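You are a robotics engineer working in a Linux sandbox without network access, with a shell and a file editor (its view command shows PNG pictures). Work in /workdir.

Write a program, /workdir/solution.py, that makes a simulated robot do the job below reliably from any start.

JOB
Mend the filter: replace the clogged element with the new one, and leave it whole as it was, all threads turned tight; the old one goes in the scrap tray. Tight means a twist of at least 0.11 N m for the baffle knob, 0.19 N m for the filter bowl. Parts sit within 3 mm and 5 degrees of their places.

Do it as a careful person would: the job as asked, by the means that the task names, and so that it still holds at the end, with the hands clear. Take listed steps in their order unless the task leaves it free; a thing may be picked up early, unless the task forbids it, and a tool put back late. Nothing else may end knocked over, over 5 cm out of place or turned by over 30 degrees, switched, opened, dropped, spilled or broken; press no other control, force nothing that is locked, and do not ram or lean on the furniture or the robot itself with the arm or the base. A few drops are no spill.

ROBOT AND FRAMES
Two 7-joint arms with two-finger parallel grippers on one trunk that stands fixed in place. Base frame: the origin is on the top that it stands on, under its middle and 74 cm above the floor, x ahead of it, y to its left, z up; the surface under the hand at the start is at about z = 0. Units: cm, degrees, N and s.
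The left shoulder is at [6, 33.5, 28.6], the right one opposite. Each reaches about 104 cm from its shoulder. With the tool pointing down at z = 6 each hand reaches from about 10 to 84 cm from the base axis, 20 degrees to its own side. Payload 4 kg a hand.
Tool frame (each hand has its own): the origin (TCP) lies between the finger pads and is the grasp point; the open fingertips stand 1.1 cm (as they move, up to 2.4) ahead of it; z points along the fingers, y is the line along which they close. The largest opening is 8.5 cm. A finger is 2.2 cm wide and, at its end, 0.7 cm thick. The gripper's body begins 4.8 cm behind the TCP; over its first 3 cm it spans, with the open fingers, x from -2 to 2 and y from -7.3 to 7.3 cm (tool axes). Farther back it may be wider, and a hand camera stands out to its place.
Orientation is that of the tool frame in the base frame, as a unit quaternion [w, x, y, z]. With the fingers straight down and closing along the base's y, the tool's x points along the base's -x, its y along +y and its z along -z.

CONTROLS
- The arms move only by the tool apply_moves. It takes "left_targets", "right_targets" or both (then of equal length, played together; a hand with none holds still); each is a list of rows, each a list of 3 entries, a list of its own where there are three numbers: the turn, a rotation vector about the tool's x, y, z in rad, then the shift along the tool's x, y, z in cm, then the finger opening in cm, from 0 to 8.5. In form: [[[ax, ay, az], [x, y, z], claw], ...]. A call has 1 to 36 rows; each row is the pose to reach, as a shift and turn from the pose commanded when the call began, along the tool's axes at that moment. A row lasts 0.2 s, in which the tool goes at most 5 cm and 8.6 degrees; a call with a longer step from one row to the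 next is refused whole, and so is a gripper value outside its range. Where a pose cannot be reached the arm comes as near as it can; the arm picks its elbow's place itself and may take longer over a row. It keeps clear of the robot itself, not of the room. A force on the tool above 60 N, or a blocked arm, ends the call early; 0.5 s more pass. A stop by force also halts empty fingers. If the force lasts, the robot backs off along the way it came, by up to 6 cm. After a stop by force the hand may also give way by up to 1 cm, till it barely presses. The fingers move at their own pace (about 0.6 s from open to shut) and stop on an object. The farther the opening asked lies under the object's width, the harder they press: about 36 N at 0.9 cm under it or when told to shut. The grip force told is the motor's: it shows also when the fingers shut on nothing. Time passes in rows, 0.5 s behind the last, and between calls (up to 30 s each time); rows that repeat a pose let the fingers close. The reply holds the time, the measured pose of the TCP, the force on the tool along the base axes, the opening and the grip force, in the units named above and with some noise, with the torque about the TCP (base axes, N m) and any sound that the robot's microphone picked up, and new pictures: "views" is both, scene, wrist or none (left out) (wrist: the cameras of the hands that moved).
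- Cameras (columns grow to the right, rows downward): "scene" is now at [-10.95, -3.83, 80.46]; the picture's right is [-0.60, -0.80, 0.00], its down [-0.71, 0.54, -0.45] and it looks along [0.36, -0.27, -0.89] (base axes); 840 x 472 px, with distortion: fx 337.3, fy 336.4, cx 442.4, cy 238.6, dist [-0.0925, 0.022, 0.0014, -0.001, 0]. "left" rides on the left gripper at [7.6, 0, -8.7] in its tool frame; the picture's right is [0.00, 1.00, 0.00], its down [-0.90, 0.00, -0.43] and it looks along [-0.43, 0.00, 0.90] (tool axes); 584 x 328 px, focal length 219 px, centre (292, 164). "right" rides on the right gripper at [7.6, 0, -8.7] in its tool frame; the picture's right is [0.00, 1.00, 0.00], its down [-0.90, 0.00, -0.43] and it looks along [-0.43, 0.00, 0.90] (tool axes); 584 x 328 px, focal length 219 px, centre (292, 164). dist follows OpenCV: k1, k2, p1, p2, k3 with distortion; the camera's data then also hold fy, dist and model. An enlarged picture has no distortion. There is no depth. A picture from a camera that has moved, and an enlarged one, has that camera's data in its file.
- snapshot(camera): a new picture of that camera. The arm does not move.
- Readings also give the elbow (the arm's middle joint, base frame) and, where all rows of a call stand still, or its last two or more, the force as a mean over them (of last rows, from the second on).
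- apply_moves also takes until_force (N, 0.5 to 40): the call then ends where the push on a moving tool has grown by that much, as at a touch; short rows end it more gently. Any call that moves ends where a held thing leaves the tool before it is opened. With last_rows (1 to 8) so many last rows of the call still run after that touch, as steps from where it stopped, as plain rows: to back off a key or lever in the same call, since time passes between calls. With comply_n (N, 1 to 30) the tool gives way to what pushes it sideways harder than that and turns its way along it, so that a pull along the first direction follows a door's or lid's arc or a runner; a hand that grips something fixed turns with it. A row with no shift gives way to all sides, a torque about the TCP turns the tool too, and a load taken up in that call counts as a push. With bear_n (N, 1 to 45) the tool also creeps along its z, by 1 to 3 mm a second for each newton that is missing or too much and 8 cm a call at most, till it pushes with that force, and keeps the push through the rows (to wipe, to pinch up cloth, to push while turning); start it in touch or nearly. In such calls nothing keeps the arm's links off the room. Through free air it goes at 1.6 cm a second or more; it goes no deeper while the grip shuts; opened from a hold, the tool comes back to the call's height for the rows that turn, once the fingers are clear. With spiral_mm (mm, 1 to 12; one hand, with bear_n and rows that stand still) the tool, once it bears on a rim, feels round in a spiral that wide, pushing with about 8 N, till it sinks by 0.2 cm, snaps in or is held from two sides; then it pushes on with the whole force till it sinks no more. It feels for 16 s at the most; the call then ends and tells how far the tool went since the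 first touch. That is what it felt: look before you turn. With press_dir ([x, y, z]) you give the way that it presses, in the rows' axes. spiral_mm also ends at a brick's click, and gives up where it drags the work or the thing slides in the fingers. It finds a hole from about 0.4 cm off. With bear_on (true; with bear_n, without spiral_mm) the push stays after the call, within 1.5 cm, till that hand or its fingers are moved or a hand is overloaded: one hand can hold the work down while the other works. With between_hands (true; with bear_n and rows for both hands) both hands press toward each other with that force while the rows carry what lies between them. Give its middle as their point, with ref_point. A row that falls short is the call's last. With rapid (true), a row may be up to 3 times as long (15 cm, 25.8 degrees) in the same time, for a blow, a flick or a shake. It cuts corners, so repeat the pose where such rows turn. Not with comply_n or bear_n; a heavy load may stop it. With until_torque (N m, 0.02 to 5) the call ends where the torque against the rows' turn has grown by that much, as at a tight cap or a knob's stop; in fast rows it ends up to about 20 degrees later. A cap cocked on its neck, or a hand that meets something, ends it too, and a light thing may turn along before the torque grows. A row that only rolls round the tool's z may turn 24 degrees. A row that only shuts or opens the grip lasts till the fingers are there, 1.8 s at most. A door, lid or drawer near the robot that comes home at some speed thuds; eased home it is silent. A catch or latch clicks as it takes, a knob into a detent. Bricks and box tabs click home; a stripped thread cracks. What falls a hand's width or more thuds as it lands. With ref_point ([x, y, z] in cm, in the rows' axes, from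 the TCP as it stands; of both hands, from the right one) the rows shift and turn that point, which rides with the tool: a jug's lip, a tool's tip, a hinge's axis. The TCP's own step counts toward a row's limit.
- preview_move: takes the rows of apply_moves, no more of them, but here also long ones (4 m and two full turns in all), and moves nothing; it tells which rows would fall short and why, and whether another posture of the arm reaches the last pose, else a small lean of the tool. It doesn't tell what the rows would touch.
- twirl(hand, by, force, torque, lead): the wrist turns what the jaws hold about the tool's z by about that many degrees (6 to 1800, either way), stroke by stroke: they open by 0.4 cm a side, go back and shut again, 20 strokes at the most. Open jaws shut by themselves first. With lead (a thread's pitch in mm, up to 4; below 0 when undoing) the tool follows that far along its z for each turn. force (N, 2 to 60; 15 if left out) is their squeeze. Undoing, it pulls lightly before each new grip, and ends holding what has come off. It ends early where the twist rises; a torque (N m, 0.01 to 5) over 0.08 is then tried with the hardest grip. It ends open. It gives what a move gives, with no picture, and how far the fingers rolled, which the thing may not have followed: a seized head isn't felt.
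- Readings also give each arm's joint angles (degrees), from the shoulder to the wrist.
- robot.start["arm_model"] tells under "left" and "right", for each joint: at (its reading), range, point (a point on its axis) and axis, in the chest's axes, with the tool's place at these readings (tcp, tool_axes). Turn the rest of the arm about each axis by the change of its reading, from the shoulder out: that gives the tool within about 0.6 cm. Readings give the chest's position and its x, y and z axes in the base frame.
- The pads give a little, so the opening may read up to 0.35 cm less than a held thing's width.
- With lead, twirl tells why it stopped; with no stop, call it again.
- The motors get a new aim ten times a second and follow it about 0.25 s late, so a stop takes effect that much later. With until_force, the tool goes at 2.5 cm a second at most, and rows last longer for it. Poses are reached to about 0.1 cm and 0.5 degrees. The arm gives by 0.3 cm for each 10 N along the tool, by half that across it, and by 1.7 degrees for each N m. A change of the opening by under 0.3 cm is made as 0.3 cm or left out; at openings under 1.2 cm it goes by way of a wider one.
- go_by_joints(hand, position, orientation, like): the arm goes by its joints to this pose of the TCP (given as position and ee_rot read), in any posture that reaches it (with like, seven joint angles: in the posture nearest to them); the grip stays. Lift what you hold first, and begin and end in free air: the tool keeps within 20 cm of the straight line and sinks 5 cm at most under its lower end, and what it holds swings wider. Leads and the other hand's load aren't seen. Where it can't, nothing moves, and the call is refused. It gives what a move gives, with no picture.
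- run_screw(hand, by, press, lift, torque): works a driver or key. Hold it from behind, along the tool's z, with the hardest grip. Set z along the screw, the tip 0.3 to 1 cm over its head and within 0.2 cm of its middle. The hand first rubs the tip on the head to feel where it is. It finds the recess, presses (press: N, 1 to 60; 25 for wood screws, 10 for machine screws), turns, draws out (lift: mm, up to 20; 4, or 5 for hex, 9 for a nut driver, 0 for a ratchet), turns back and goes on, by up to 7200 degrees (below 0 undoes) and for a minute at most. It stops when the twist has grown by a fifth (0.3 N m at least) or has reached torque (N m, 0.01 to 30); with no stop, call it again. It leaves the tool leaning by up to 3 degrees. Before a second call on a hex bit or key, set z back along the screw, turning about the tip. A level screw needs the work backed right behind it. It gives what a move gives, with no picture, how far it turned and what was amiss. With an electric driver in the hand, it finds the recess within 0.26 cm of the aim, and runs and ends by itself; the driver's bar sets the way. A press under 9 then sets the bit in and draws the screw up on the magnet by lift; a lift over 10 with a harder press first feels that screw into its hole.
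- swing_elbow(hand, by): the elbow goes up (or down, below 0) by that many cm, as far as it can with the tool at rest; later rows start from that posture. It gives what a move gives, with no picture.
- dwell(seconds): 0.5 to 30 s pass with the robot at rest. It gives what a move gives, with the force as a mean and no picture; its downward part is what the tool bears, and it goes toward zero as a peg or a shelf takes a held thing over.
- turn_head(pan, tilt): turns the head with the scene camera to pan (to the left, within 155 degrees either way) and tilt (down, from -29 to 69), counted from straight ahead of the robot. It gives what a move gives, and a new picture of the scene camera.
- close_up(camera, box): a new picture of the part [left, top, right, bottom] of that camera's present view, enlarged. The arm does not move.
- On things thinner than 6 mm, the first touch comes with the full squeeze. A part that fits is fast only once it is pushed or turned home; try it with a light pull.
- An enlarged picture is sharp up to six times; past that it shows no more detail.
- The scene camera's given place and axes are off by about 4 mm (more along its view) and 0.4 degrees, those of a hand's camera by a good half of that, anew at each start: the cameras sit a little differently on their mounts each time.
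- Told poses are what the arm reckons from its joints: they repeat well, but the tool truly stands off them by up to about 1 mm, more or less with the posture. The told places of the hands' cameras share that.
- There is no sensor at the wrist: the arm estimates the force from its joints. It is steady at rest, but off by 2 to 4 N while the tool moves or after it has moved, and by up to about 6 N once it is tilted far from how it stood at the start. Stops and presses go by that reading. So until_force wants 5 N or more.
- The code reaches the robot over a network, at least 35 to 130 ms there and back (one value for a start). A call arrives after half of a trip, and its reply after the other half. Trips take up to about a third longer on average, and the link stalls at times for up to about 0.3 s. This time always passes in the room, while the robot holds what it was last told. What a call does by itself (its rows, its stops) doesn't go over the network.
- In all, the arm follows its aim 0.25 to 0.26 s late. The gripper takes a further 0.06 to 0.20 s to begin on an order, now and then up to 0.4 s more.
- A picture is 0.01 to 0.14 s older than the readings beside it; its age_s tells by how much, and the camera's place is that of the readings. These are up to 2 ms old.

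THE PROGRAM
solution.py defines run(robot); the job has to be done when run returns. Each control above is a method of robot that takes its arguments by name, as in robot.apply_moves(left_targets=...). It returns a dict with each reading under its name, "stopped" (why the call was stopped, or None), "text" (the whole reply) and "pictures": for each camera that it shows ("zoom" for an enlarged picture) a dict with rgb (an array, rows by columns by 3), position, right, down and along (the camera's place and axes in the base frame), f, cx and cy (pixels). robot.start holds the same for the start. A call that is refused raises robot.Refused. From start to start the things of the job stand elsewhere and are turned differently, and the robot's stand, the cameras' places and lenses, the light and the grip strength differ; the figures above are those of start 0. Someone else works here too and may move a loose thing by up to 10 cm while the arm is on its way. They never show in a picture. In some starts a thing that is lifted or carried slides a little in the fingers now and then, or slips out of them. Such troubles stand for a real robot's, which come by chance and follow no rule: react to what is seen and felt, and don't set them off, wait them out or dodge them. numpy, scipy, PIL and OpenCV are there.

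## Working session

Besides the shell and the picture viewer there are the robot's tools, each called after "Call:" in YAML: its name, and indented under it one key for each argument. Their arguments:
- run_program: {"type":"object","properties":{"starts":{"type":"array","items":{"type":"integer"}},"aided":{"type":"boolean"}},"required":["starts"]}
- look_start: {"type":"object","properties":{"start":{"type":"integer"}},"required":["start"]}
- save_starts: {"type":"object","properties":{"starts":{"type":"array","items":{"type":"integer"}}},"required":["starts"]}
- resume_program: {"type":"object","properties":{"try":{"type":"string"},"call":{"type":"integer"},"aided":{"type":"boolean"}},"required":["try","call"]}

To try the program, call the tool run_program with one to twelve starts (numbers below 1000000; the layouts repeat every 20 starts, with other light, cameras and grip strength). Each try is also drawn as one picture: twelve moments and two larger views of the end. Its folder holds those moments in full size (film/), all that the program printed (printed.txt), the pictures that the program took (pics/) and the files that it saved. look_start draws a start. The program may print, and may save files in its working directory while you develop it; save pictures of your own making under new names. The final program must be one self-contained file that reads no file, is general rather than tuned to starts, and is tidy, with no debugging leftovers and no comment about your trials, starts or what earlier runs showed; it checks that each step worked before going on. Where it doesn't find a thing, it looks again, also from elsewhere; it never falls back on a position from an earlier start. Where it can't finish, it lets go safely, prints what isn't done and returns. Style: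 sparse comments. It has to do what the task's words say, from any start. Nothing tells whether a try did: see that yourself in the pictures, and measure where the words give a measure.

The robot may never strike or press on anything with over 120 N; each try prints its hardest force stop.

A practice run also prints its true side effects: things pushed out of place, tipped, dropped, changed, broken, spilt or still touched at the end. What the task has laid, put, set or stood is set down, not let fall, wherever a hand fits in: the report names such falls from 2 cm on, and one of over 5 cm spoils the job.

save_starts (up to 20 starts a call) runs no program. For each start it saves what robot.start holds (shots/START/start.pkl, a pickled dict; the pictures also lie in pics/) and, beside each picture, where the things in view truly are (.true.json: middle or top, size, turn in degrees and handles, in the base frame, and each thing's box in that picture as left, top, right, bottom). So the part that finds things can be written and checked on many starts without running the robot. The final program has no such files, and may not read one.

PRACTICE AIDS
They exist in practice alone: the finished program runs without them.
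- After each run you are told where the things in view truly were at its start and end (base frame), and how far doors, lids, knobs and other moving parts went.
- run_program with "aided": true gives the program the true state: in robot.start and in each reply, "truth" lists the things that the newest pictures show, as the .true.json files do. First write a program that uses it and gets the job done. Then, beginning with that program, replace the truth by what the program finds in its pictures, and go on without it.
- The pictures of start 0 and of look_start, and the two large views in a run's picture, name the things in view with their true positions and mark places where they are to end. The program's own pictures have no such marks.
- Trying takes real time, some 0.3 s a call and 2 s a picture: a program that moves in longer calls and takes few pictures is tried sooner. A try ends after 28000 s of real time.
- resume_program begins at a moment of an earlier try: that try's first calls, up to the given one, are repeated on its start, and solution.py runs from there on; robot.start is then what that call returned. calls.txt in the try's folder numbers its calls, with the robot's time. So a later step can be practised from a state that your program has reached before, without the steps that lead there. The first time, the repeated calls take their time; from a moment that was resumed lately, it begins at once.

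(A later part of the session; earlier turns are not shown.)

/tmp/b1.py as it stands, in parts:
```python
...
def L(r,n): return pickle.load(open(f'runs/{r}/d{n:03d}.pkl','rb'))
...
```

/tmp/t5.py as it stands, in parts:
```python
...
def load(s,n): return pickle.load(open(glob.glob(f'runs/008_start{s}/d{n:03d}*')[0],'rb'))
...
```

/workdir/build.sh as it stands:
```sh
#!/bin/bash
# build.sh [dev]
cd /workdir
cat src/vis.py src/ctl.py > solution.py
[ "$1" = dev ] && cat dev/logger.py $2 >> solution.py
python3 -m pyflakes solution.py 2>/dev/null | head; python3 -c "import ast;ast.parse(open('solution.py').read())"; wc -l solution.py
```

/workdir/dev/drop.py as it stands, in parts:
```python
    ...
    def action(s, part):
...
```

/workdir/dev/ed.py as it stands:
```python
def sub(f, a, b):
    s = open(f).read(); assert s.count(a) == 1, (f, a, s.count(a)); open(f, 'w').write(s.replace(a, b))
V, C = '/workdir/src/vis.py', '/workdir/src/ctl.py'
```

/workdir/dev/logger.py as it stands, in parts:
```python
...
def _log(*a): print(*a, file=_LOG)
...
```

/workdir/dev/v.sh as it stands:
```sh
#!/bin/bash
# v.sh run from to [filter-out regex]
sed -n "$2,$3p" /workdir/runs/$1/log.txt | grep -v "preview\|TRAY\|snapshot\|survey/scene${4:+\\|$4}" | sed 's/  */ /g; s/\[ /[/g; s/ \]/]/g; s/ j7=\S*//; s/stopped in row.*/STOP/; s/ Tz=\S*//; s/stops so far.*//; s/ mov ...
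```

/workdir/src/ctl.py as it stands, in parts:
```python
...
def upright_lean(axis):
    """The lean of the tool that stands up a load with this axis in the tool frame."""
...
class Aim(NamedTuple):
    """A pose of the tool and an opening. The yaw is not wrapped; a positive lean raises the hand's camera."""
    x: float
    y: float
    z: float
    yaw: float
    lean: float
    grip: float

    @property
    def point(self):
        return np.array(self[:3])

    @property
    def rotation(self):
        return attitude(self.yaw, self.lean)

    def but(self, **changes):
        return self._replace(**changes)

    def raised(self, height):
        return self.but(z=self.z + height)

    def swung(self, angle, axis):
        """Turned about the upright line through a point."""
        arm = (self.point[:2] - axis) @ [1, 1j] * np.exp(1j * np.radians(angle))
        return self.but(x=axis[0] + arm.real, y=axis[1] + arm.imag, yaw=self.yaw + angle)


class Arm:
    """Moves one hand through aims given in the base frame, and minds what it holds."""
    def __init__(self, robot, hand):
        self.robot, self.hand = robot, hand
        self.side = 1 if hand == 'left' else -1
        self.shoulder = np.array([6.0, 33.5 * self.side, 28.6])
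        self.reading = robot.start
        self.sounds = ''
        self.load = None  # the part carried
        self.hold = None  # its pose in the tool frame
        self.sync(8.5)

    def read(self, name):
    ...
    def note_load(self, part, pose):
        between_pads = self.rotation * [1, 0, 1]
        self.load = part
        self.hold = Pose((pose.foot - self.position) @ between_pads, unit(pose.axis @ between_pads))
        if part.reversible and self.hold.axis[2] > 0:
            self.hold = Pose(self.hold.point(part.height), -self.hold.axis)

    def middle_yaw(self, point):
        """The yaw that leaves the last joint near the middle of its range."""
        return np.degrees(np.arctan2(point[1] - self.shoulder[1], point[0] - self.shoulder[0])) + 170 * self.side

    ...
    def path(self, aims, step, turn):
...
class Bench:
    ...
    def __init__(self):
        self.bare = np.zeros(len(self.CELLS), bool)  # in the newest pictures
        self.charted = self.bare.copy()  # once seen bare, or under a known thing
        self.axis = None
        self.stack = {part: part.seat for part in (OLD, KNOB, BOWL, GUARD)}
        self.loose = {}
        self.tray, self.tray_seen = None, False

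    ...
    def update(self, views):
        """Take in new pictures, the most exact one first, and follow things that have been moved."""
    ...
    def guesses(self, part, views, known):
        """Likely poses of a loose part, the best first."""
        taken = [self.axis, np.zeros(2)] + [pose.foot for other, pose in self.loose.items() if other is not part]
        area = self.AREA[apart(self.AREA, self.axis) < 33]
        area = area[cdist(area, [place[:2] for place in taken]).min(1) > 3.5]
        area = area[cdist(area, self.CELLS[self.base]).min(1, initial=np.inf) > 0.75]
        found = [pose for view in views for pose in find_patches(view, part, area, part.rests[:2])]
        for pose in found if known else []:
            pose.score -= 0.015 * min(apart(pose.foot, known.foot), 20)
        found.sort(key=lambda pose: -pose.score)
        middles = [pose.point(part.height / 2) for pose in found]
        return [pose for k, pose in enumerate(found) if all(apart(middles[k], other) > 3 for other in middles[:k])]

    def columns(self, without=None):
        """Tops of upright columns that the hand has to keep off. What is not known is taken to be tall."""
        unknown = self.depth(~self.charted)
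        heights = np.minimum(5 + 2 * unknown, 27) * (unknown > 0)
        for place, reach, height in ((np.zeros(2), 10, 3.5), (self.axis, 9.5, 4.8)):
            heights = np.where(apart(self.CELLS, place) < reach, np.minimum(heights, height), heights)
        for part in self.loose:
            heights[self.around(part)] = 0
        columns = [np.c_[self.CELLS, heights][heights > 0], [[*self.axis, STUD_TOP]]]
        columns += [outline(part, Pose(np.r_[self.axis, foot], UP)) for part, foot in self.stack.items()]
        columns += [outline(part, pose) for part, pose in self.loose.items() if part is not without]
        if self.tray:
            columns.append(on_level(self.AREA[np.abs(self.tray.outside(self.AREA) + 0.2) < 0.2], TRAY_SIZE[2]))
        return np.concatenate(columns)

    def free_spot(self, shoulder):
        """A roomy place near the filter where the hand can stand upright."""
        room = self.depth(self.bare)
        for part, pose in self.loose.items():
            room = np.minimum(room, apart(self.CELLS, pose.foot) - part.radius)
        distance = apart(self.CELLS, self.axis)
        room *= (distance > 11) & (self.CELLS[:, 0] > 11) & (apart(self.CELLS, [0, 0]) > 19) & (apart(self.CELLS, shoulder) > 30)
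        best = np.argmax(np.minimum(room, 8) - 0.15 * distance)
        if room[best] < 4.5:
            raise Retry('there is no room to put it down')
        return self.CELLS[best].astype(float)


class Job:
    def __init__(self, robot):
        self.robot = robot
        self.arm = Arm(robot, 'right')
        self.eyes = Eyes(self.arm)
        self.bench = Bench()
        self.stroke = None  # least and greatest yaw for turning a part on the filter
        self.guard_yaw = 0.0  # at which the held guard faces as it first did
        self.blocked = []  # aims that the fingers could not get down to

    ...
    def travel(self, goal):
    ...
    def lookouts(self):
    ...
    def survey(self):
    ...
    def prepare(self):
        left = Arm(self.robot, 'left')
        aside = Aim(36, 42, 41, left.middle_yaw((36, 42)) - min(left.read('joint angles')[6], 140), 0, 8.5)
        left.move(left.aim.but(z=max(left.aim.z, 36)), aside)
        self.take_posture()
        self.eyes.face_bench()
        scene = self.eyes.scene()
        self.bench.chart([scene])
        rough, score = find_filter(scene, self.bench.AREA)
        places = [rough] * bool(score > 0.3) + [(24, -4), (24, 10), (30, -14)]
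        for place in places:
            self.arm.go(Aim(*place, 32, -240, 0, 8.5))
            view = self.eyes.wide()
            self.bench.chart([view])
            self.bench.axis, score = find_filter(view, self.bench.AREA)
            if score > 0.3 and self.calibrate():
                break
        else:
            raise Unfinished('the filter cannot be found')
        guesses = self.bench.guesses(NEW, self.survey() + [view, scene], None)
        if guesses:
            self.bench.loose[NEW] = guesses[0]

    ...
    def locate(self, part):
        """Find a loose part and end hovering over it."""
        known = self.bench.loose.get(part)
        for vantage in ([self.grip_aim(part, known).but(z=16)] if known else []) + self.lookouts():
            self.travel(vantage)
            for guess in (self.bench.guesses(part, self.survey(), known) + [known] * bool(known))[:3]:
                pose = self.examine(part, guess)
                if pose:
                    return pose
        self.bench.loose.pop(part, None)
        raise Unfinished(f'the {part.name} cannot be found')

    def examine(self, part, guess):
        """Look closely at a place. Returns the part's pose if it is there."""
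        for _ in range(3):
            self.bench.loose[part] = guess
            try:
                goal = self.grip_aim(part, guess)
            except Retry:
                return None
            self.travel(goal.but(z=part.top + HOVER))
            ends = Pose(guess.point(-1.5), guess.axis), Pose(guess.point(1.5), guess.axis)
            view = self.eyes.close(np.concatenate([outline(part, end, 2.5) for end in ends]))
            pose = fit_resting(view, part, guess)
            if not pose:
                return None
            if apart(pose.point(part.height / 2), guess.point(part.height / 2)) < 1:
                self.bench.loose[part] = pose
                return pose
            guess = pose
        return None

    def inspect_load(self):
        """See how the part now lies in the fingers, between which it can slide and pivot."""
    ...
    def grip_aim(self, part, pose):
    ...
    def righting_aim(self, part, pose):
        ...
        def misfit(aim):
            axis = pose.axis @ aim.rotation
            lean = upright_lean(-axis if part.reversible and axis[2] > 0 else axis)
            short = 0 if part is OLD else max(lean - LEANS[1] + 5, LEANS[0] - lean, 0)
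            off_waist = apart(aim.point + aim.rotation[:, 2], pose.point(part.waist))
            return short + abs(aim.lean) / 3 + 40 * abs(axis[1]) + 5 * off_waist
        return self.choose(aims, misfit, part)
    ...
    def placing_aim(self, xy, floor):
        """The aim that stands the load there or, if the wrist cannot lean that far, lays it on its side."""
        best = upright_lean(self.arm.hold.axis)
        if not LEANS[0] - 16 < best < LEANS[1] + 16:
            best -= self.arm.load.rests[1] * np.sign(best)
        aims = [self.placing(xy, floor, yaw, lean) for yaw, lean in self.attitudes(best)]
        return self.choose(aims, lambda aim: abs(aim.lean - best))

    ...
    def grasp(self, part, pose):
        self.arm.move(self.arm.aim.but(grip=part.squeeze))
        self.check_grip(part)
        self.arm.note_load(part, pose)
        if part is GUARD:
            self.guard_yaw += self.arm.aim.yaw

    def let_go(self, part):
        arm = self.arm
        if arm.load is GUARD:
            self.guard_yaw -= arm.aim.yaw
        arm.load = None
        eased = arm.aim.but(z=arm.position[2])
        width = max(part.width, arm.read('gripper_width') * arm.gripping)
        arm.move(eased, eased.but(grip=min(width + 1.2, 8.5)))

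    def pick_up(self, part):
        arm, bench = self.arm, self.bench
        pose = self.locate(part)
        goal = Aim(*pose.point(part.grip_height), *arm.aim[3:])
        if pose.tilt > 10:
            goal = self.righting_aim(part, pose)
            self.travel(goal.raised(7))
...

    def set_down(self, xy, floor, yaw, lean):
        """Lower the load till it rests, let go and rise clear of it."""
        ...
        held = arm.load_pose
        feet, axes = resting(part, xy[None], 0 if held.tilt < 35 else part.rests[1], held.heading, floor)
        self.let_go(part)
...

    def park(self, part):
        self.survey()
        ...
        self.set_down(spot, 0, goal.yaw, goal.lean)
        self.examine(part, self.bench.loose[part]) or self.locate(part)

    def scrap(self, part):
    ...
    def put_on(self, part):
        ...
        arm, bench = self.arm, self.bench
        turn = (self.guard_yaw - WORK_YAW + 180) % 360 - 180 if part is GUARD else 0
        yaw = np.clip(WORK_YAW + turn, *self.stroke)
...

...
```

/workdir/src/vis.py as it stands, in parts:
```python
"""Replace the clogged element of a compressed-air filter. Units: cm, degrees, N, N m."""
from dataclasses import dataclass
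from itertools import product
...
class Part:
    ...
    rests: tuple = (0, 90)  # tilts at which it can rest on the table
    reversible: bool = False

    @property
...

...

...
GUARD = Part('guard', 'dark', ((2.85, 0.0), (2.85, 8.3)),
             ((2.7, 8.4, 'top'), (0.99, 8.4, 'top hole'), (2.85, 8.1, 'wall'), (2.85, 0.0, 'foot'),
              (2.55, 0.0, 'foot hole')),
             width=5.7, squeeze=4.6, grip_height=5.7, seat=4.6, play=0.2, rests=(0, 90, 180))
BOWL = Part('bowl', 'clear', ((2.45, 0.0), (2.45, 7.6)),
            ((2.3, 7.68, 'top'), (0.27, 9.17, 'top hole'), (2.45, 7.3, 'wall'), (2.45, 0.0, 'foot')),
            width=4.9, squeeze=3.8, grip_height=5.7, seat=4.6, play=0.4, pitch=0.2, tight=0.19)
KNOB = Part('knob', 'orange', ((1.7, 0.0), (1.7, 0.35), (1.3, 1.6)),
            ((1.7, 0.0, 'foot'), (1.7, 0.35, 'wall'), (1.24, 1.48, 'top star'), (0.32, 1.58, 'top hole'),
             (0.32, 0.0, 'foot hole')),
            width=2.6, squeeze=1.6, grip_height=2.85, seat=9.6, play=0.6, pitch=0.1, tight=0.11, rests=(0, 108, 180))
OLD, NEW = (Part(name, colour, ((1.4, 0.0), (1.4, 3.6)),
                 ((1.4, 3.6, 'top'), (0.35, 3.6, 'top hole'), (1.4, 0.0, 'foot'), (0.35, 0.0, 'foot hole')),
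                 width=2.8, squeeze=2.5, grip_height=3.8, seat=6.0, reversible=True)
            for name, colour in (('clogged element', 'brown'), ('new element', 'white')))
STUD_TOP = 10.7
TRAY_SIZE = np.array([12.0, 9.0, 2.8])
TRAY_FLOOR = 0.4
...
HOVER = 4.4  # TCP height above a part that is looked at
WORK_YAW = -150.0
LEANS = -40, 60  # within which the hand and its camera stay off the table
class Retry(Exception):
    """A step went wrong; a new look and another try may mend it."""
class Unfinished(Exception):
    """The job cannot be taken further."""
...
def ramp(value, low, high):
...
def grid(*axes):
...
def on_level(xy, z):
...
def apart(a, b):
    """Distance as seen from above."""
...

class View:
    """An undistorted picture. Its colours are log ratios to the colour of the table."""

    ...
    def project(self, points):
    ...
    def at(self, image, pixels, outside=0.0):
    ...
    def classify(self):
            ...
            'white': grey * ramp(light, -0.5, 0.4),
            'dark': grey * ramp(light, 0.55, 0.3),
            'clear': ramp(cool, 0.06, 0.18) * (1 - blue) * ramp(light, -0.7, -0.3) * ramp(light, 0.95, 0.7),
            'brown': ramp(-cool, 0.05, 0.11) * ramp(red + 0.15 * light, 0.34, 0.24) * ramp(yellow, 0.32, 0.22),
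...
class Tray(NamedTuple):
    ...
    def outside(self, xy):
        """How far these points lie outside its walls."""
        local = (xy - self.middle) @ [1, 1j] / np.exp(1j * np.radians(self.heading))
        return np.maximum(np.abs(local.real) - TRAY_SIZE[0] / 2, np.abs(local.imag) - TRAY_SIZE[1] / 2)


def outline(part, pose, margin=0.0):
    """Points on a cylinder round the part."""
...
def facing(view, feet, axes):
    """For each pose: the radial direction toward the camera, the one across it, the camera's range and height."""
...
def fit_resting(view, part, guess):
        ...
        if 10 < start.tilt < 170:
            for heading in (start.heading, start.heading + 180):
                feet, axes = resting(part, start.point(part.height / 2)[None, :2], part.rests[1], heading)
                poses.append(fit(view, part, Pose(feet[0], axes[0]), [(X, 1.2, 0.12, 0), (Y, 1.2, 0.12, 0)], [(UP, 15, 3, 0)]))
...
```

```bash
cd /workdir && python3 - <<'E'
import sys; sys.path.insert(0,'dev')
from ed import *
sub(V, "ramp(light, -0.7, -0.3) * ramp(light, 0.95, 0.7)", "ramp(light, -0.7, -0.3) * (0.6 + 0.4 * ramp(light, 1.2, 0.8))")
sub(V, "'dark': grey * ramp(light, 0.55, 0.3)", "'dark': grey * ramp(light, 0.65, 0.35)")
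E
python3 /tmp/c1.py | cut -c1-90 | head -4; grep -n "^==\|PRINT" runs/018_start304/log.txt | cut -c1-70; L=$(grep -n "in the way of the fingers" runs/018_start304/log.txt | cut -d: -f1); dev/v.sh 018_start304 $((L-14)) $((L+62)) | grep -v "close_up"
```

```text
('bowl', 'filter') 19 score [0.62 0.64 0.65] fill [0.67 0.72 0.78] light (-0.05, 0.78) coo
('bowl', 'table') 47 score [0.58 0.59 0.6 ] fill [0.7  0.77 0.87] light (-0.18, 1.19) cool
('guard', 'filter') 55 score [0.6  0.61 0.64] fill [0.83 0.87 0.91] light (-0.75, 0.39) co
('guard', 'table') 46 score [0.55 0.57 0.6 ] fill [0.63 0.68 0.9 ] light (-0.73, 0.29) coo
18:== guard park stroke None axis [20.88  3.08] shift [ 0.01  0.09 -0.
43:== bowl park stroke [-262.13   57.87] axis [20.88  3.08] shift [ 0.
82:== knob park stroke [-262.13   57.87] axis [20.88  3.08] shift [ 0.
147:== clogged element scrap stroke [-262.13   57.87] axis [20.88  3.0
177:== new element mount stroke [-262.13   57.87] axis [20.88  3.08] s
204:== knob mount stroke [-262.13   57.87] axis [20.88  3.08] shift [ 
218:PRINT The knob: something is in the way of the fingers.
239:PRINT The knob: it slipped out of the fingers.
289:PRINT The knob: it was askew in the fingers.
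330:PRINT The knob: it was askew in the fingers.
415:== bowl mount stroke [-262.13   57.87] axis [20.88  3.08] shift [ 
461:== guard mount stroke [-262.13   57.87] axis [20.88  3.08] shift [
501:PRINT The filter is mended.
== knob mount stroke [-262.13 57.87] axis [20.88 3.08] shift [0.01 0.09 -0.06]
185 t=299.2 pick_up/locate/travel p=[35.05 21.99 16.04] yaw=-150 F=[0.7 0.3 0.6] w=4.73 g=0.0 
 GUESS knob [([35.2, 22.4], 0, 0.99), ([21.9, -1.5], 108, 0.18)] [35.0, 21.9, 0.8]
189 t=301.4 locate/examine/travel p=[35.22 22.45 6.04] yaw=-150 F=[-0.8 -0.9 0.3] w=4.73 g=0.0 
 CHOSE None
192 t=305.5 locate/examine/travel p=[21.23 -1.26 15.1] yaw=-60 F=[-0.2 0.4 0.6] w=4.73 g=0.1 
193 t=306.3 examine/travel/reach_down p=[21.23 -1.23 15.11] yaw=-60 F=[-0.9 -1. -0.1] w=4.73 g=0.1 
194 t=310.8 examine/travel/reach_down/lower p=[21.2 -1.23 6.75] yaw=-60 F=[-2.6 -0.8 0.7] w=4.73 g=0.1  STOP
195 t=311.7 examine/travel/reach_down/lower p=[21.19 -1.09 7.25] yaw=-60 F=[-0.3 -1.1 -1.2] w=4.73 g=0.1 
196 t=312.9 examine/travel/reach_down/lower p=[21.21 -1.11 6.78] yaw=-60 F=[-1.2 -0.2 -0.4] w=4.73 g=0.1  STOP
PRINT The knob: something is in the way of the fingers.
197 t=314.1 _h/recover/let_go p=[21.27 -1.07 6.9] yaw=-60 F=[1.8 -0.9 0.8] w=3.89 g=0.9 
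198 t=315.0 _h/recover p=[21.2 -1.16 7.44] yaw=-60 F=[1.7 -0.9 0.7] w=3.83 g=0.0 
202 t=317.9 pick_up/locate/travel p=[21.23 -1.31 16.03] yaw=-105 F=[1. 0.4 -0.9] w=4.84 g=0.0 
 GUESS knob [([39.2, 30.0], 0, 0.69), ([21.9, -1.5], 108, 0.49)] [39.0, 29.4, 0.8]
206 t=322.8 locate/examine/travel p=[39.23 29.91 6.01] yaw=-150 F=[1. -0.4 0.6] w=4.84 g=0.0 
 FIT knob foot=[38.95 29.5 0.] tilt=0.0 score=0.77 fill=0.98 err=[-0.05 0.1 -0.01] ttilt=0 tyaw=162.0
 FIT knob foot=[38.95 29.5 0.] tilt=0.0 score=0.77 fill=0.98 err=[-0.05 0.1 -0.01] ttilt=0 tyaw=162.0
 FIT knob foot=[39.45 29.78 1.6] tilt=180.0 score=0.57 fill=1.00 err=[0.45 0.38 0.01] ttilt=0 tyaw=162.0
 CHOSE (array([38.95, 29.5 , 0.]), 0, 0, 0.77)
208 t=324.3 pick_up/reach_down p=[38.94 29.37 5.96] yaw=-150 F=[1.6 0.5 -1.4] w=4.84 g=0.0 
209 t=326.3 pick_up/reach_down/lower p=[38.99 29.45 2.87] yaw=-150 F=[-0.2 -0.1 -0.1] w=4.84 g=0.1  
210 t=328.3 _h/pick_up/grasp p=[39. 29.43 2.83] yaw=-150 F=[0.5 0.1 1.4] w=2.52 g=40.8 
211 t=329.6 _h/pick_up p=[39. 29.42 5.86] yaw=-150 F=[1.5 -2.2 0.1] w=2.52 g=40.8 
 FIT knob foot=[39.05 29.49 3.11] tilt=3.0 score=0.69 fill=0.90 err=[0.01 0.17 0.1] ttilt=0 tyaw=162.0
215 t=332.6 mount/put_on/travel p=[33.49 21.33 16.11] yaw=-150 F=[0.4 0.1 0.1] w=1.65 g=0.0 STOP
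PRINT The knob: it slipped out of the fingers.
216 t=334.2 _h/recover/let_go p=[33.47 21.33 16.08] yaw=-150 F=[0.9 -1.1 -0.7] w=3.83 g=0.0 
217 t=335.1 _h/recover p=[33.47 21.33 16.08] yaw=-150 F=[0.9 -1.1 -0.7] w=3.83 g=0.2 
221 t=336.9 pick_up/locate/travel p=[33.48 21.35 15.95] yaw=-150 F=[0.2 0.9 -1.5] w=4.84 g=0.1 
 GUESS knob [([30.0, 28.8], 0, 0.86), ([21.9, -1.5], 108, 0.18)] [29.1, 27.7, 0.8]
 GUESS knob [([30.0, 28.8], 0, 0.86), ([21.9, -1.5], 108, 0.18)] [29.1, 27.7, 0.8]
225 t=339.4 locate/examine/travel p=[30.08 28.87 6.] yaw=-150 F=[-1.2 -3.2 -0.9] w=4.84 g=0.0 
 FIT knob foot=[28.53 27.63 0.] tilt=0.0 score=0.60 fill=1.00 err=[-0.57 -0.07 -0.01] ttilt=180 tyaw=-9.0
 FIT knob foot=[28.53 27.61 0.] tilt=0.0 score=0.57 fill=1.00 err=[-0.57 -0.09 -0.01] ttilt=180 tyaw=-9.0
 FIT knob foot=[29.2 28.4 1.73] tilt=108.0 score=0.45 fill=0.82 err=[0.85 0.78 0.69] ttilt=180 tyaw=-9.0
 FIT knob foot=[29.26 28.01 1.73] tilt=108.0 score=0.62 fill=0.93 err=[-0.51 -0.03 0.69] ttilt=180 tyaw=-9.0
 FIT knob foot=[29.05 27.88 1.6] tilt=180.0 score=0.80 fill=1.00 err=[-0.05 0.18 0.01] ttilt=180 tyaw=-9.0
 CHOSE (array([29.05, 27.88, 1.6]), 180, 0, 0.8)
228 t=341.4 locate/examine/travel p=[29.03 27.92 6.] yaw=-150 F=[-0.1 -2.5 -0.9] w=4.84 g=0.1 
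 FIT knob foot=[29.08 27.86 1.6] tilt=180.0 score=0.79 fill=1.00 err=[-0.02 0.16 0.01] ttilt=180 tyaw=-9.0
 FIT knob foot=[28.67 27.58 0.] tilt=0.0 score=0.51 fill=1.00 err=[-0.43 -0.12 -0.01] ttilt=180 tyaw=-9.0
 FIT knob foot=[29.35 27.88 1.73] tilt=108.0 score=0.46 fill=1.00 err=[-0.45 0.47 0.69] ttilt=180 tyaw=-9.0
 FIT knob foot=[29.08 27.86 1.6] tilt=180.0 score=0.79 fill=1.00 err=[-0.02 0.16 0.01] ttilt=180 tyaw=-9.0
 CHOSE (array([29.08, 27.86, 1.6]), 180, 0, 0.79)
235 t=346.5 pick_up/travel p=[29.63 26.94 9.69] yaw=120 F=[0.9 1. 2.] w=5.63 g=0.1 
236 t=347.3 pick_up/reach_down p=[29.63 26.95 9.68] yaw=120 F=[1. 1. 2.] w=5.63 g=0.1 
237 t=350.8 pick_up/reach_down/lower p=[29.6 26.94 2.72] yaw=120 F=[-1.8 -1.1 0.5] w=5.63 g=0.1  
238 t=352.0 _h/pick_up/grasp p=[29.6 26.92 2.74] yaw=120 F=[-1.3 -1. 0.7] w=3.31 g=41.0 
239 t=353.3 _h/pick_up p=[29.55 26.92 5.68] yaw=120 F=[-0.6 0.2 -1.6] w=3.31 g=41.0 
 FIT knob foot=[29.01 27.8 4.57] tilt=179.5 score=0.76 fill=0.74 err=[-0.1 0.1 -0.02] ttilt=180 tyaw=-10.0
244 t=358.7 park/set_down/travel p=[30.73 13.25 6.61] yaw=-150 F=[-1.2 -0.5 -0.4] w=3.31 g=40.5 
 FIT knob foot=[31.3 13.63 5.34] tilt=108.2 score=0.74 fill=0.99 err=[-0.15 0.1 -0.01] ttilt=108 tyaw=106.0
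246 t=360.0 mount/park/set_down p=[30.7 13.28 6.62] yaw=-150 F=[-1.4 -0.4 -0.5] w=3.31 g=40.3 
```

```bash
cd /workdir && grep -n "^==\|PRINT" runs/018_start308/log.txt | cut -c1-50 | tr '\n' ';'; echo; L=$(grep -n "slipped" runs/018_start308/log.txt | cut -d: -f1); dev/v.sh 018_start308 $((L-3)) $((L+215)) | grep -A1 "CHOSE\|PRINT\|inspect\|lower\|slipped" | grep -v "^--\|close_up\|GUESS\|let_go" | sed 's/ F=\[[^]]*\]//; s/ fill=\S*//' | cut -c1-125
```

```text
18:== guard park stroke None axis [25.94 -1.97] sh;42:== bowl park stroke [-272.31   47.69] axis [25.;82:== knob park stroke [-272.31   47.69] axis [25.;130:PRINT The knob: it slipped out of the fingers.;169:== clogged element scrap stroke [-272.31   47.;200:== new element mount stroke [-272.31   47.69] ;234:== knob mount stroke [-272.31   47.69] axis [2;272:PRINT The knob: it was askew in the fingers.;306:PRINT The knob: something is in the way under ;329:PRINT The knob: it was askew in the fingers.;367:PRINT The knob: it was askew in the fingers.;402:PRINT The knob: it was askew in the fingers.;485:== bowl mount stroke [-272.31   47.69] axis [2;530:== guard mount stroke [-272.31   47.69] axis [;569:PRINT The filter is mended.;
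PRINT The knob: it slipped out of the fingers.
 CHOSE (array([37.69, 8.46, 1.6]), 180, 0, 0.84)
132 t=222.8 pick_up/travel p=[38.16 9.26 9.79] yaw=-120 w=5.64 g=0.1 
134 t=226.8 pick_up/reach_down/lower p=[38.17 9.27 2.76] yaw=-120 w=5.64 g=0.1  
135 t=228.0 _h/pick_up/grasp p=[38.17 9.28 2.77] yaw=-120 w=3.4 g=39.0 
 FIT knob foot=[37.65 8.45 4.52] tilt=179.8 score=0.84 err=[-0.05 0.05 -0.07] ttilt=180 tyaw=90.0
 FIT knob foot=[37.26 4.07 5.24] tilt=108.2 score=0.78 err=[0.01 0.08 -0.] ttilt=108 tyaw=62.0
144 t=238.7 park/set_down/lower p=[36.45 4.03 3.03] yaw=-180 w=3.4 g=38.8  STOP
 CHOSE (array([37.33, 3.76, 1.73]), 108, 3, 0.79)
== clogged element scrap stroke [-272.31 47.69] axis [25.94 -1.97] shift [0.17 -0.11 -0.45]
154 t=249.6 take_off/reach_down/lower p=[25.89 -1.9 9.72] yaw=-150 w=5.05 g=0.2  
155 t=250.7 _h/take_off/grasp p=[25.91 -1.96 9.71] yaw=-150 w=2.81 g=18.2 
 FIT clogged element foot=[25.83 -1.84 13.08] tilt=0.2 score=0.67 err=[-0.08 0.06 -0.12] ttilt=0 tyaw=-90.0
 FIT clogged element foot=[33.44 -24.74 3.92] tilt=0.2 score=0.80 err=[-0.06 -0.04 -0.08] ttilt=0 tyaw=-90.0
168 t=264.3 scrap/set_down/lower p=[33.44 -24.81 4.08] yaw=-150 w=2.81 g=17.8  STOP
 CHOSE (array([33.31, -24.65, 0.]), 0, 0, 0.83)
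== new element mount stroke [-272.31 47.69] axis [25.94 -1.97] shift [0.17 -0.11 -0.45]
 CHOSE (array([29.12, 10.82, 0.]), 0, 0, 0.77)
196 t=283.2 pick_up/reach_down p=[29.13 10.87 8.07] yaw=-150 w=5.02 g=0.2 
197 t=285.5 pick_up/reach_down/lower p=[29.11 10.87 3.81] yaw=-150 w=5.02 g=0.0  
198 t=286.9 _h/pick_up/grasp p=[29.12 10.92 3.92] yaw=-150 w=2.77 g=17.9 
 FIT new element foot=[29.07 10.92 2.95] tilt=0.1 score=0.67 err=[-0.03 0.02 -0.05] ttilt=0 tyaw=111.0
 FIT new element foot=[25.9 -1.86 13.22] tilt=0.2 score=0.66 err=[-0.01 0.04 0.02] ttilt=0 tyaw=111.0
207 t=299.0 mount/put_on/lower p=[25.98 -1.9 9.94] yaw=-150 w=2.77 g=18.4  STOP
 CHOSE (array([37.34, 3.76, 1.73]), 108, 3, 0.74)
221 t=310.4 pick_up/travel p=[37.75 3.8 9.75] yaw=3 w=5.68 g=0.1 
223 t=314.5 pick_up/reach_down/lower p=[37.77 3.76 2.67] yaw=3 w=5.68 g=0.1  
224 t=315.6 _h/pick_up/grasp p=[37.77 3.76 2.67] yaw=3 w=3.33 g=39.4 
 FIT knob foot=[37.31 3.76 4.65] tilt=108.0 score=0.82 err=[0.06 -0. -0.09] ttilt=108 tyaw=55.0
 FIT knob foot=[32.73 12.42 5.29] tilt=108.0 score=0.82 err=[-0.12 0.04 0.04] ttilt=108 tyaw=-98.0
233 t=327.7 mount/park/set_down/lower p=[32.4 12.14 2.68] yaw=-150 w=3.33 g=38.7  STOP
 CHOSE (array([32.58, 12.62, 1.73]), 108, -149, 0.84)
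PRINT The knob: it was askew in the fingers.
 CHOSE (array([32.14, 12.29, 1.6]), 180, 0, 0.63)
252 t=340.1 pick_up/travel p=[32.91 12.79 9.83] yaw=-150 w=5.61 g=0.0 
254 t=344.2 pick_up/reach_down/lower p=[32.88 12.78 2.75] yaw=-150 w=5.61 g=0.1  
255 t=345.3 _h/pick_up/grasp p=[32.88 12.78 2.74] yaw=-150 w=3.27 g=38.3 
 FIT knob foot=[32.23 12.36 4.71] tilt=179.9 score=0.35 err=[0.23 0.16 -0.58] ttilt=108 tyaw=-111.0
 FIT knob foot=[37.16 4.57 5.46] tilt=108.0 score=0.37 err=[0.42 0.34 0.12] ttilt=178 tyaw=-136.0
264 t=355.4 mount/park/set_down/lower p=[36.71 4.17 3.67] yaw=-150 w=3.27 g=39.0  STOP
265 t=356.2 mount/park/set_down/lower p=[36.46 4.27 4.13] yaw=-150 w=3.27 g=39.1 
266 t=357.3 mount/park/set_down/lower p=[36.54 4.28 3.95] yaw=-150 w=3.27 g=39.3  STOP
267 t=358.1 mount/park/set_down/lower p=[36.61 4.17 4.44] yaw=-150 w=3.27 g=39.0 
268 t=359.5 mount/park/set_down/lower p=[36.65 4.16 3.99] yaw=-150 w=3.27 g=38.8  STOP
PRINT The knob: something is in the way under it.
269 t=360.6 _h/recover p=[36.64 4.14 6.69] yaw=-150 w=3.27 g=39.0 
 FIT knob foot=[37.19 4.51 5.68] tilt=107.6 score=0.37 err=[0.45 0.28 0.15] ttilt=177 tyaw=-136.0
 FIT knob foot=[36.18 15.63 5.42] tilt=110.0 score=0.37 err=[0.42 0.3 0.15] ttilt=178 tyaw=-136.0
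277 t=368.2 mount/park/set_down/lower p=[35.58 15.26 2.53] yaw=-150 w=3.27 g=39.5  
 CHOSE (array([36.36, 15.56, 1.6]), 180, 0, 0.84)
PRINT The knob: it was askew in the fingers.
 CHOSE (array([36.41, 15.62, 1.6]), 180, 0, 0.84)
296 t=383.4 pick_up/travel p=[35.85 16.57 9.68] yaw=-60 w=5.68 g=0.0 
```

```bash
cd /workdir && cat > /tmp/c2.py <<'E'
exec(open('/tmp/b1.py').read().split("if __name__")[0])
r='018_start313'; d=L(r,292); v=View(d['pic'])
xs,ys=np.arange(31,11,-0.04),np.arange(13,-7,-0.04)
out=[]
for z in (0.4,):
    P=on_level(grid(xs,ys),z); im=v.at(np.asarray(d['pic']['rgb'],np.float32),v.project(P)).reshape(len(xs),len(ys),3).astype(np.uint8).copy()
    for k in range(0,500,25): im[k,::4]=255; im[::4,k]=255
    out.append(im)
Image.fromarray(np.hstack(out)).save('/tmp/a.png')
E
python3 /tmp/c2.py
```

```text
(no output)
```

View /tmp/a.png

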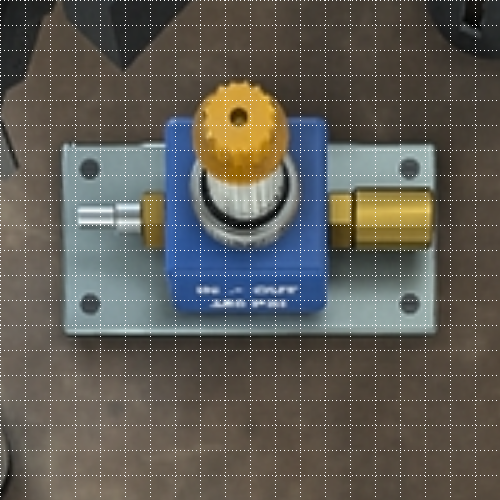

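```bash
cd /workdir && python3 - <<'E'
import sys; sys.path.insert(0,'dev')
from ed import *
sub(V, """    reversible: bool = False
""", """    steady: float = 16.0    # tilt from which it falls back on its foot
    reversible: bool = False
""")
sub(V, "play=0.6, pitch=0.1, tight=0.11, rests=(0, 108, 180))", "play=0.6, pitch=0.1, tight=0.11,\n            rests=(0, 108, 180), steady=48)")
sub(V, "seat=6.0, reversible=True)", "seat=6.0, steady=22, reversible=True)")
sub(V, "TRAY_SIZE = np", "PLATE_SIZE = np.array([15.0, 7.5])\nTRAY_SIZE = np")
sub(V, """            for heading in (start.heading, start.heading + 180):
""", """            for heading in start.heading + np.arange(0, 360, 180 if part.height > part.radius else 30):
""")
sub(V, """class View:
""", """def outside(xy, middle, heading, size):
    \"\"\"How far these points lie outside a rectangle.\"\"\"
    local = (xy - middle) @ [1, 1j] / np.exp(1j * np.radians(heading))
    return np.maximum(np.abs(local.real) - size[0] / 2, np.abs(local.imag) - size[1] / 2)


class View:
""")
sub(V, """        \"\"\"How far these points lie outside its walls.\"\"\"
        local = (xy - self.middle) @ [1, 1j] / np.exp(1j * np.radians(self.heading))
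        return np.maximum(np.abs(local.real) - TRAY_SIZE[0] / 2, np.abs(local.imag) - TRAY_SIZE[1] / 2)
""", """        return outside(xy, self.middle, self.heading, TRAY_SIZE)
""")
sub(C, """        self.axis = None
""", """        self.axis, self.heading = None, None  # of the filter
""")
sub(C, """    @property
    def base(self):
        \"\"\"The cells that the filter's head and plate cover.\"\"\"
        return ~self.charted & (apart(self.CELLS, self.axis) < 7.5)

    def around(self, part):
        return (cdist(self.CELLS, outline(part, self.loose[part])[:, :2]).min(1) < 3) & ~self.base
""", """    def find_plate(self):
        self.heading = min(range(0, 180, 5), key=lambda heading:
                           self.charted[outside(self.CELLS, self.axis, heading, PLATE_SIZE) < 0].mean())

    def off_plate(self, xy):
        return outside(xy, self.axis, self.heading, PLATE_SIZE)

    def around(self, part):
        return cdist(self.CELLS, outline(part, self.loose[part])[:, :2]).min(1) < 3
""")
sub(C, """        taken = [self.axis, np.zeros(2)] + [pose.foot for other, pose in self.loose.items() if other is not part]
        area = self.AREA[apart(self.AREA, self.axis) < 33]
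        area = area[cdist(area, [place[:2] for place in taken]).min(1) > 3.5]
        area = area[cdist(area, self.CELLS[self.base]).min(1, initial=np.inf) > 0.75]
""", """        area = self.AREA[(apart(self.AREA, self.axis) < 33) | (apart(self.AREA, known.foot if known else self.axis) < 12)]
        taken = [np.zeros(2)] + [pose.foot[:2] for other, pose in self.loose.items() if other is not part]
        area = area[(cdist(area, taken).min(1) > 3.5) & (self.off_plate(area) > 0.3)]
""")
sub(C, """        for place, reach, height in ((np.zeros(2), 10, 3.5), (self.axis, 9.5, 4.8)):
            heights = np.where(apart(self.CELLS, place) < reach, np.minimum(heights, height), heights)
        for part in self.loose:
            heights[self.around(part)] = 0
""", """        heights[(apart(self.CELLS, [0, 0]) < 10) & (heights > 0)] = 3.5
        off_plate = self.off_plate(self.CELLS)
        for cells in [off_plate < 2.5] + [self.around(part) for part in self.loose]:
            heights[cells] = 0
        heights[off_plate < 0.2] = 4.8
""")
sub(C, "- 0.15 * distance)", "- 0.15 * distance - 0.2 * np.maximum(distance - 18, 0))")
sub(C, """        guesses = self.bench.guesses(NEW, self.survey() + [view, scene], None)
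""", """        self.bench.find_plate()
        guesses = self.bench.guesses(NEW, self.survey() + [view, scene], None)
""")
sub(C, """        for vantage in ([self.grip_aim(part, known).but(z=16)] if known else []) + self.lookouts():
            self.travel(vantage)
            for guess in (self.bench.guesses(part, self.survey(), known) + [known] * bool(known))[:3]:
                pose = self.examine(part, guess)
                if pose:
                    return pose
        self.bench.loose.pop(part, None)
""", """        above = [self.grip_aim(part, known).but(z=z) for z in (16, 22)] if known else []
        for vantage in above + self.lookouts():
            self.travel(vantage)
            guesses = self.bench.guesses(part, self.survey(), known)
            for guess in ([guess for guess in guesses if guess.score > 0.6 * guesses[0].score] + [known] * bool(known))[:3]:
                pose = self.examine(part, guess)
                if pose:
                    return pose
""")
sub(C, """        for _ in range(3):
            self.bench.loose[part] = guess
            try:
                goal = self.grip_aim(part, guess)
            except Retry:
                return None
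            self.travel(goal.but(z=part.top + HOVER))
""", """        for _ in range(3):
            self.bench.loose[part] = guess
            try:
                self.travel(self.grip_aim(part, guess).but(z=part.top + HOVER))
            except Retry:
                break
""")
sub(C, """            if not pose:
                return None
            if apart""", """            if not pose:
                break
            if apart""")
sub(C, """            guess = pose
        return None
""", """            guess = pose
        del self.bench.loose[part]
        return None
""")
sub(C, "        self.examine(part, self.bench.loose[part]) or self.locate(part)\n", "        self.locate(part)\n")
sub(C, """            short = 0 if part is OLD else max(lean - LEANS[1] + 5, LEANS[0] - lean, 0)
""", """            short = 0 if part is OLD else max(lean - LEANS[1], LEANS[0] - lean, 0)
""")
sub(C, "return short + abs(aim.lean) / 3 +", "return short + 30 * (short > part.steady - 3) + abs(aim.lean) / 3 +")
sub(C, """        best = upright_lean(self.arm.hold.axis)
        if not LEANS[0] - 16 < best < LEANS[1] + 16:
            best -= self.arm.load.rests[1] * np.sign(best)
""", """        part, best = self.arm.load, upright_lean(self.arm.hold.axis)
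        if not LEANS[0] - part.steady < best < LEANS[1] + part.steady:
            best -= part.rests[1] * np.sign(best)
""")
sub(C, "0 if held.tilt < 35 else", "0 if held.tilt < 60 else")
E
grep -n "def park" -A8 src/ctl.py; grep -n "def attitudes" -A3 src/ctl.py
```

```text
617:    def park(self, part):
618-        self.survey()
619-        spot = self.bench.free_spot(self.arm.shoulder)
620-        goal = self.placing_aim(spot, 0)
621-        self.set_down(spot, 0, goal.yaw, goal.lean)
622-        self.locate(part)
623-
624-    def scrap(self, part):
625-        bench = self.bench
519:    def attitudes(self, lean=0.0):
520-        return product(range(-330, 91, 15), np.unique(np.clip(lean + np.array([0, -12, 12, -25, 25]), *LEANS)))
521-
522-    def grip_aim(self, part, pose):
```

```bash
cd /workdir && python3 - <<'E'
import sys; sys.path.insert(0,'dev')
from ed import *
sub(C, """        self.set_down(spot, 0, goal.yaw, goal.lean)
        self.locate(part)
""", """        self.set_down(spot, 0, goal.yaw, goal.lean)
        if not self.examine(part, self.bench.loose[part]):
            self.locate(part)
""")
sub(C, """        for _ in range(3):
            self.bench.loose[part] = guess
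""", """        known = self.bench.loose.copy()
        for _ in range(3):
            self.bench.loose[part] = guess
""")
sub(C, "        del self.bench.loose[part]\n        return None", "        self.bench.loose = known\n        return None")
sub(C, """        raise Unfinished(f'the {part.name} cannot be found')""", """        self.bench.loose.pop(part, None)
        raise Unfinished(f'the {part.name} cannot be found')""")
E
./build.sh dev; for s in 1 3; do python3 dev/mock.py $s 0.02 | tail -3 | cut -c1-200; done; sed -n 1,85p dev/mock.py | grep -n "SLIP" | cut -c1-250; L=$(grep -n "slipped" runs/018_start302/log.txt | cut -d: -f1); dev/v.sh 018_start302 $((L-8)) $((L+16)) | cut -c1-140
```

```text
1321 solution.py
The filter is mended.
time 722.6247686894783
722.6247686894783 445 {'clogg': ([31.0, -19.0, 0.4], None), 'knob': ([21.0, -2.0, 9.6], 1), 'bowl': ([21.0, -2.0, 4.6], 1), 'guard': ([21.0, -2.0, 4.6], 1), 'new e': ([21.0, -2.0, 6.0], None)}
The filter is mended.
time 717.648409534679
717.648409534679 437 {'clogg': ([31.0, -19.0, 0.4], None), 'knob': ([21.0, -2.0, 9.6], 1), 'bowl': ([21.0, -2.0, 4.6], 1), 'guard': ([21.0, -2.0, 4.6], 1), 'new e': ([21.0, -2.0, 6.0], None)}
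6:UP=S.UP; seed=int(sys.argv[1]); SLIP=float(sys.argv[2]) if len(sys.argv)>2 else 0; rng=np.random.default_rng(seed)
53:                    if not s.dz and rng.random()<SLIP:
54:                        print('   SLIP',part.name); s.held=None; s.w=g
 CHOSE (array([31.97, -4.04, 0.]), 0, 0, 0.64)
315 t=506.8 pick_up/reach_down p=[32.05 -3.87 12.79] yaw=-149 F=[0.5 0.1 1.5] w=7.87 g=0.0 
316 t=510.4 pick_up/reach_down/lower p=[32.05 -3.87 5.71] yaw=-149 F=[-0.2 0.6 0.8] w=7.87 g=0.1  
317 t=511.5 _h/pick_up/grasp p=[32.05 -3.89 5.7] yaw=-149 F=[-0.2 0.4 1.] w=5.59 g=40.1 
318 t=512.8 _h/pick_up p=[32.04 -3.87 8.76] yaw=-149 F=[0.3 -0.2 -0.5] w=5.59 g=39.9 
319 close_up _h/pick_up/inspect_load/close 
 FIT guard foot=[32.01 -4. 3.1] tilt=0.1 score=0.61 fill=0.79 err=[0.01 -0.09 0.] ttilt=0 tyaw=-90.0
322 t=514.8 mount/put_on/travel p=[29.4 -2.19 22.04] yaw=-150 F=[1.5 -0.5 0.1] w=4.61 g=0.0 STOP
PRINT The guard: it slipped out of the fingers.
323 t=516.1 _h/recover/let_go p=[29.39 -2.15 22.04] yaw=-149 F=[0. -0.1 -0.8] w=6.89 g=0.1 
324 t=516.9 _h/recover p=[29.39 -2.15 22.04] yaw=-149 F=[0. -0.1 -0.8] w=6.89 g=0.1 
328 t=518.6 pick_up/locate/travel p=[29.41 -2.23 15.98] yaw=-165 F=[0.4 0.5 0.6] w=7.87 g=0.1 
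 GUESS guard [([33.2, -5.6], 0, 0.73), ([5.6, -0.0], 0, 0.4), ([20.8, -17.6], 0, 0.31), ([39.2, 3.2], 0, 0.28)] [33.0, -5.6, 4.2]
 GUESS guard [([33.2, -5.6], 0, 0.73), ([5.6, -0.0], 0, 0.4), ([20.8, -17.6], 0, 0.31), ([39.2, 3.2], 0, 0.28)] [33.0, -5.6, 4.2]
332 t=521.1 locate/examine/travel p=[33.16 -5.6 12.81] yaw=-150 F=[0.2 0.7 0.8] w=7.87 g=0.1 
333 close_up pick_up/locate/examine/close 
 FIT guard foot=[32.98 -5.63 0.] tilt=0.0 score=0.63 fill=0.75 err=[-0.02 -0.03 0.] ttilt=0 tyaw=-99.0
 FIT guard foot=[32.98 -5.63 0.] tilt=0.0 score=0.63 fill=0.75 err=[-0.02 -0.03 0.] ttilt=0 tyaw=-99.0
 CHOSE (array([32.98, -5.63, 0.]), 0, 0, 0.63)
334 t=522.6 pick_up/reach_down p=[32.98 -5.6 12.81] yaw=-150 F=[1.4 0.8 1.1] w=7.87 g=0.1 
335 t=526.2 pick_up/reach_down/lower p=[32.97 -5.63 5.7] yaw=-150 F=[0.2 0.5 0.5] w=7.87 g=0.1  
336 t=527.3 _h/pick_up/grasp p=[32.96 -5.63 5.71] yaw=-150 F=[0.1 0.6 0.6] w=5.59 g=41.6 
```

```bash
cd /workdir && python3 - <<'E'
import sys; sys.path.insert(0,'dev')
from ed import *
sub(C, """        self.hold = None  # its pose in the tool frame
""", """        self.hold = None  # its pose in the tool frame
        self.facing = defaultdict(float)  # how far each part has been turned; for the load, less the tool's yaw
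""")
sub(C, """        between_pads = self.rotation * [1, 0, 1]
        self.load = part
""", """        between_pads = self.rotation * [1, 0, 1]
        if not self.load:
            self.facing[part] -= self.aim.yaw
        self.load = part
""")
sub(C, """    def middle_yaw(self, point):""", """    def note_empty(self):
        if self.load:
            self.facing[self.load] += self.aim.yaw
        self.load = None

    def middle_yaw(self, point):""")
sub(C, """            self.load = None
            raise Retry('it slipped""", """            self.note_empty()
            raise Retry('it slipped""")
sub(C, """        self.guard_yaw = 0.0  # at which the held guard faces as it first did
""", "")
sub(C, """        if part is GUARD:
            self.guard_yaw += self.arm.aim.yaw
""", "")
sub(C, """        if arm.load is GUARD:
            self.guard_yaw -= arm.aim.yaw
        arm.load = None
""", """        arm.note_empty()
""")
sub(C, "turn = (self.guard_yaw - WORK_YAW + 180) % 360 - 180 if", "turn = (180 - arm.facing[part] - WORK_YAW) % 360 - 180 if")
sub(V, "from dataclasses import", "from collections import defaultdict\nfrom dataclasses import")
E
cat > dev/drop2.py <<'E'
_rng = np.random.default_rng(int(_time.time() * 1000) % 100000)
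_carries = [(p, k) for p in (GUARD, BOWL, KNOB) for k in (0, 1)] + [(OLD, 0), (NEW, 1)]
_plan = {_carries[i]: _rng.uniform(3, 32) for i in _rng.choice(8, 2, replace=False)}
_log('PLAN', {(p.name, k): round(d) for (p, k), d in _plan.items()})
_state = dict(phase=0, gone=0.0)
_move, _handle2 = Arm.move, Job.handle
def _h2(s, part, action):
    _state.update(phase=int(action.__name__ == 'mount'), gone=0.0)
    return _handle2(s, part, action)
def _m(s, *aims, step=4.5, **options):
    key = (s.load, _state['phase'])
    if key in _plan and not options:
        last = s.aim
        rows = s.path(aims, step, 8)
        for k, row in enumerate(rows):
            _state['gone'] += np.linalg.norm(row.point - last.point); last = row
            if _state['gone'] > _plan[key]:
                del _plan[key]
                _log('DROP', s.load.name, row.point)
                rows = rows[:k] + [r.but(grip=s.load.width + 1.5) for r in (row, row, row)]
                return _move(s, *rows)
    return _move(s, *aims, step=step, **options)
Arm.move, Job.handle = _m, _h2
E
./build.sh dev dev/drop2.py; for s in 1; do python3 dev/mock.py $s | tail -5 | cut -c1-200; done
```

```text
1348 solution.py
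   DROP guard 11.470000000000002
The guard: it slipped out of the fingers.
Stopped: the guard cannot be found. Not done: take off the guard, unscrew the bowl, unscrew the knob, take out the clogged element, put in the new element, screw on the knob, screw on the bowl, put ba
time 67.36923076923115
67.36923076923115 61 {'clogg': ([21.0, -2.0, 6.0], None), 'knob': ([21.0, -2.0, 9.6], 1), 'bowl': ([21.0, -2.0, 4.6], 1), 'guard': ([21.0, -2.0, 4.8], 0), 'new e': ([12.0, 10.0, 0.0], None)}
```

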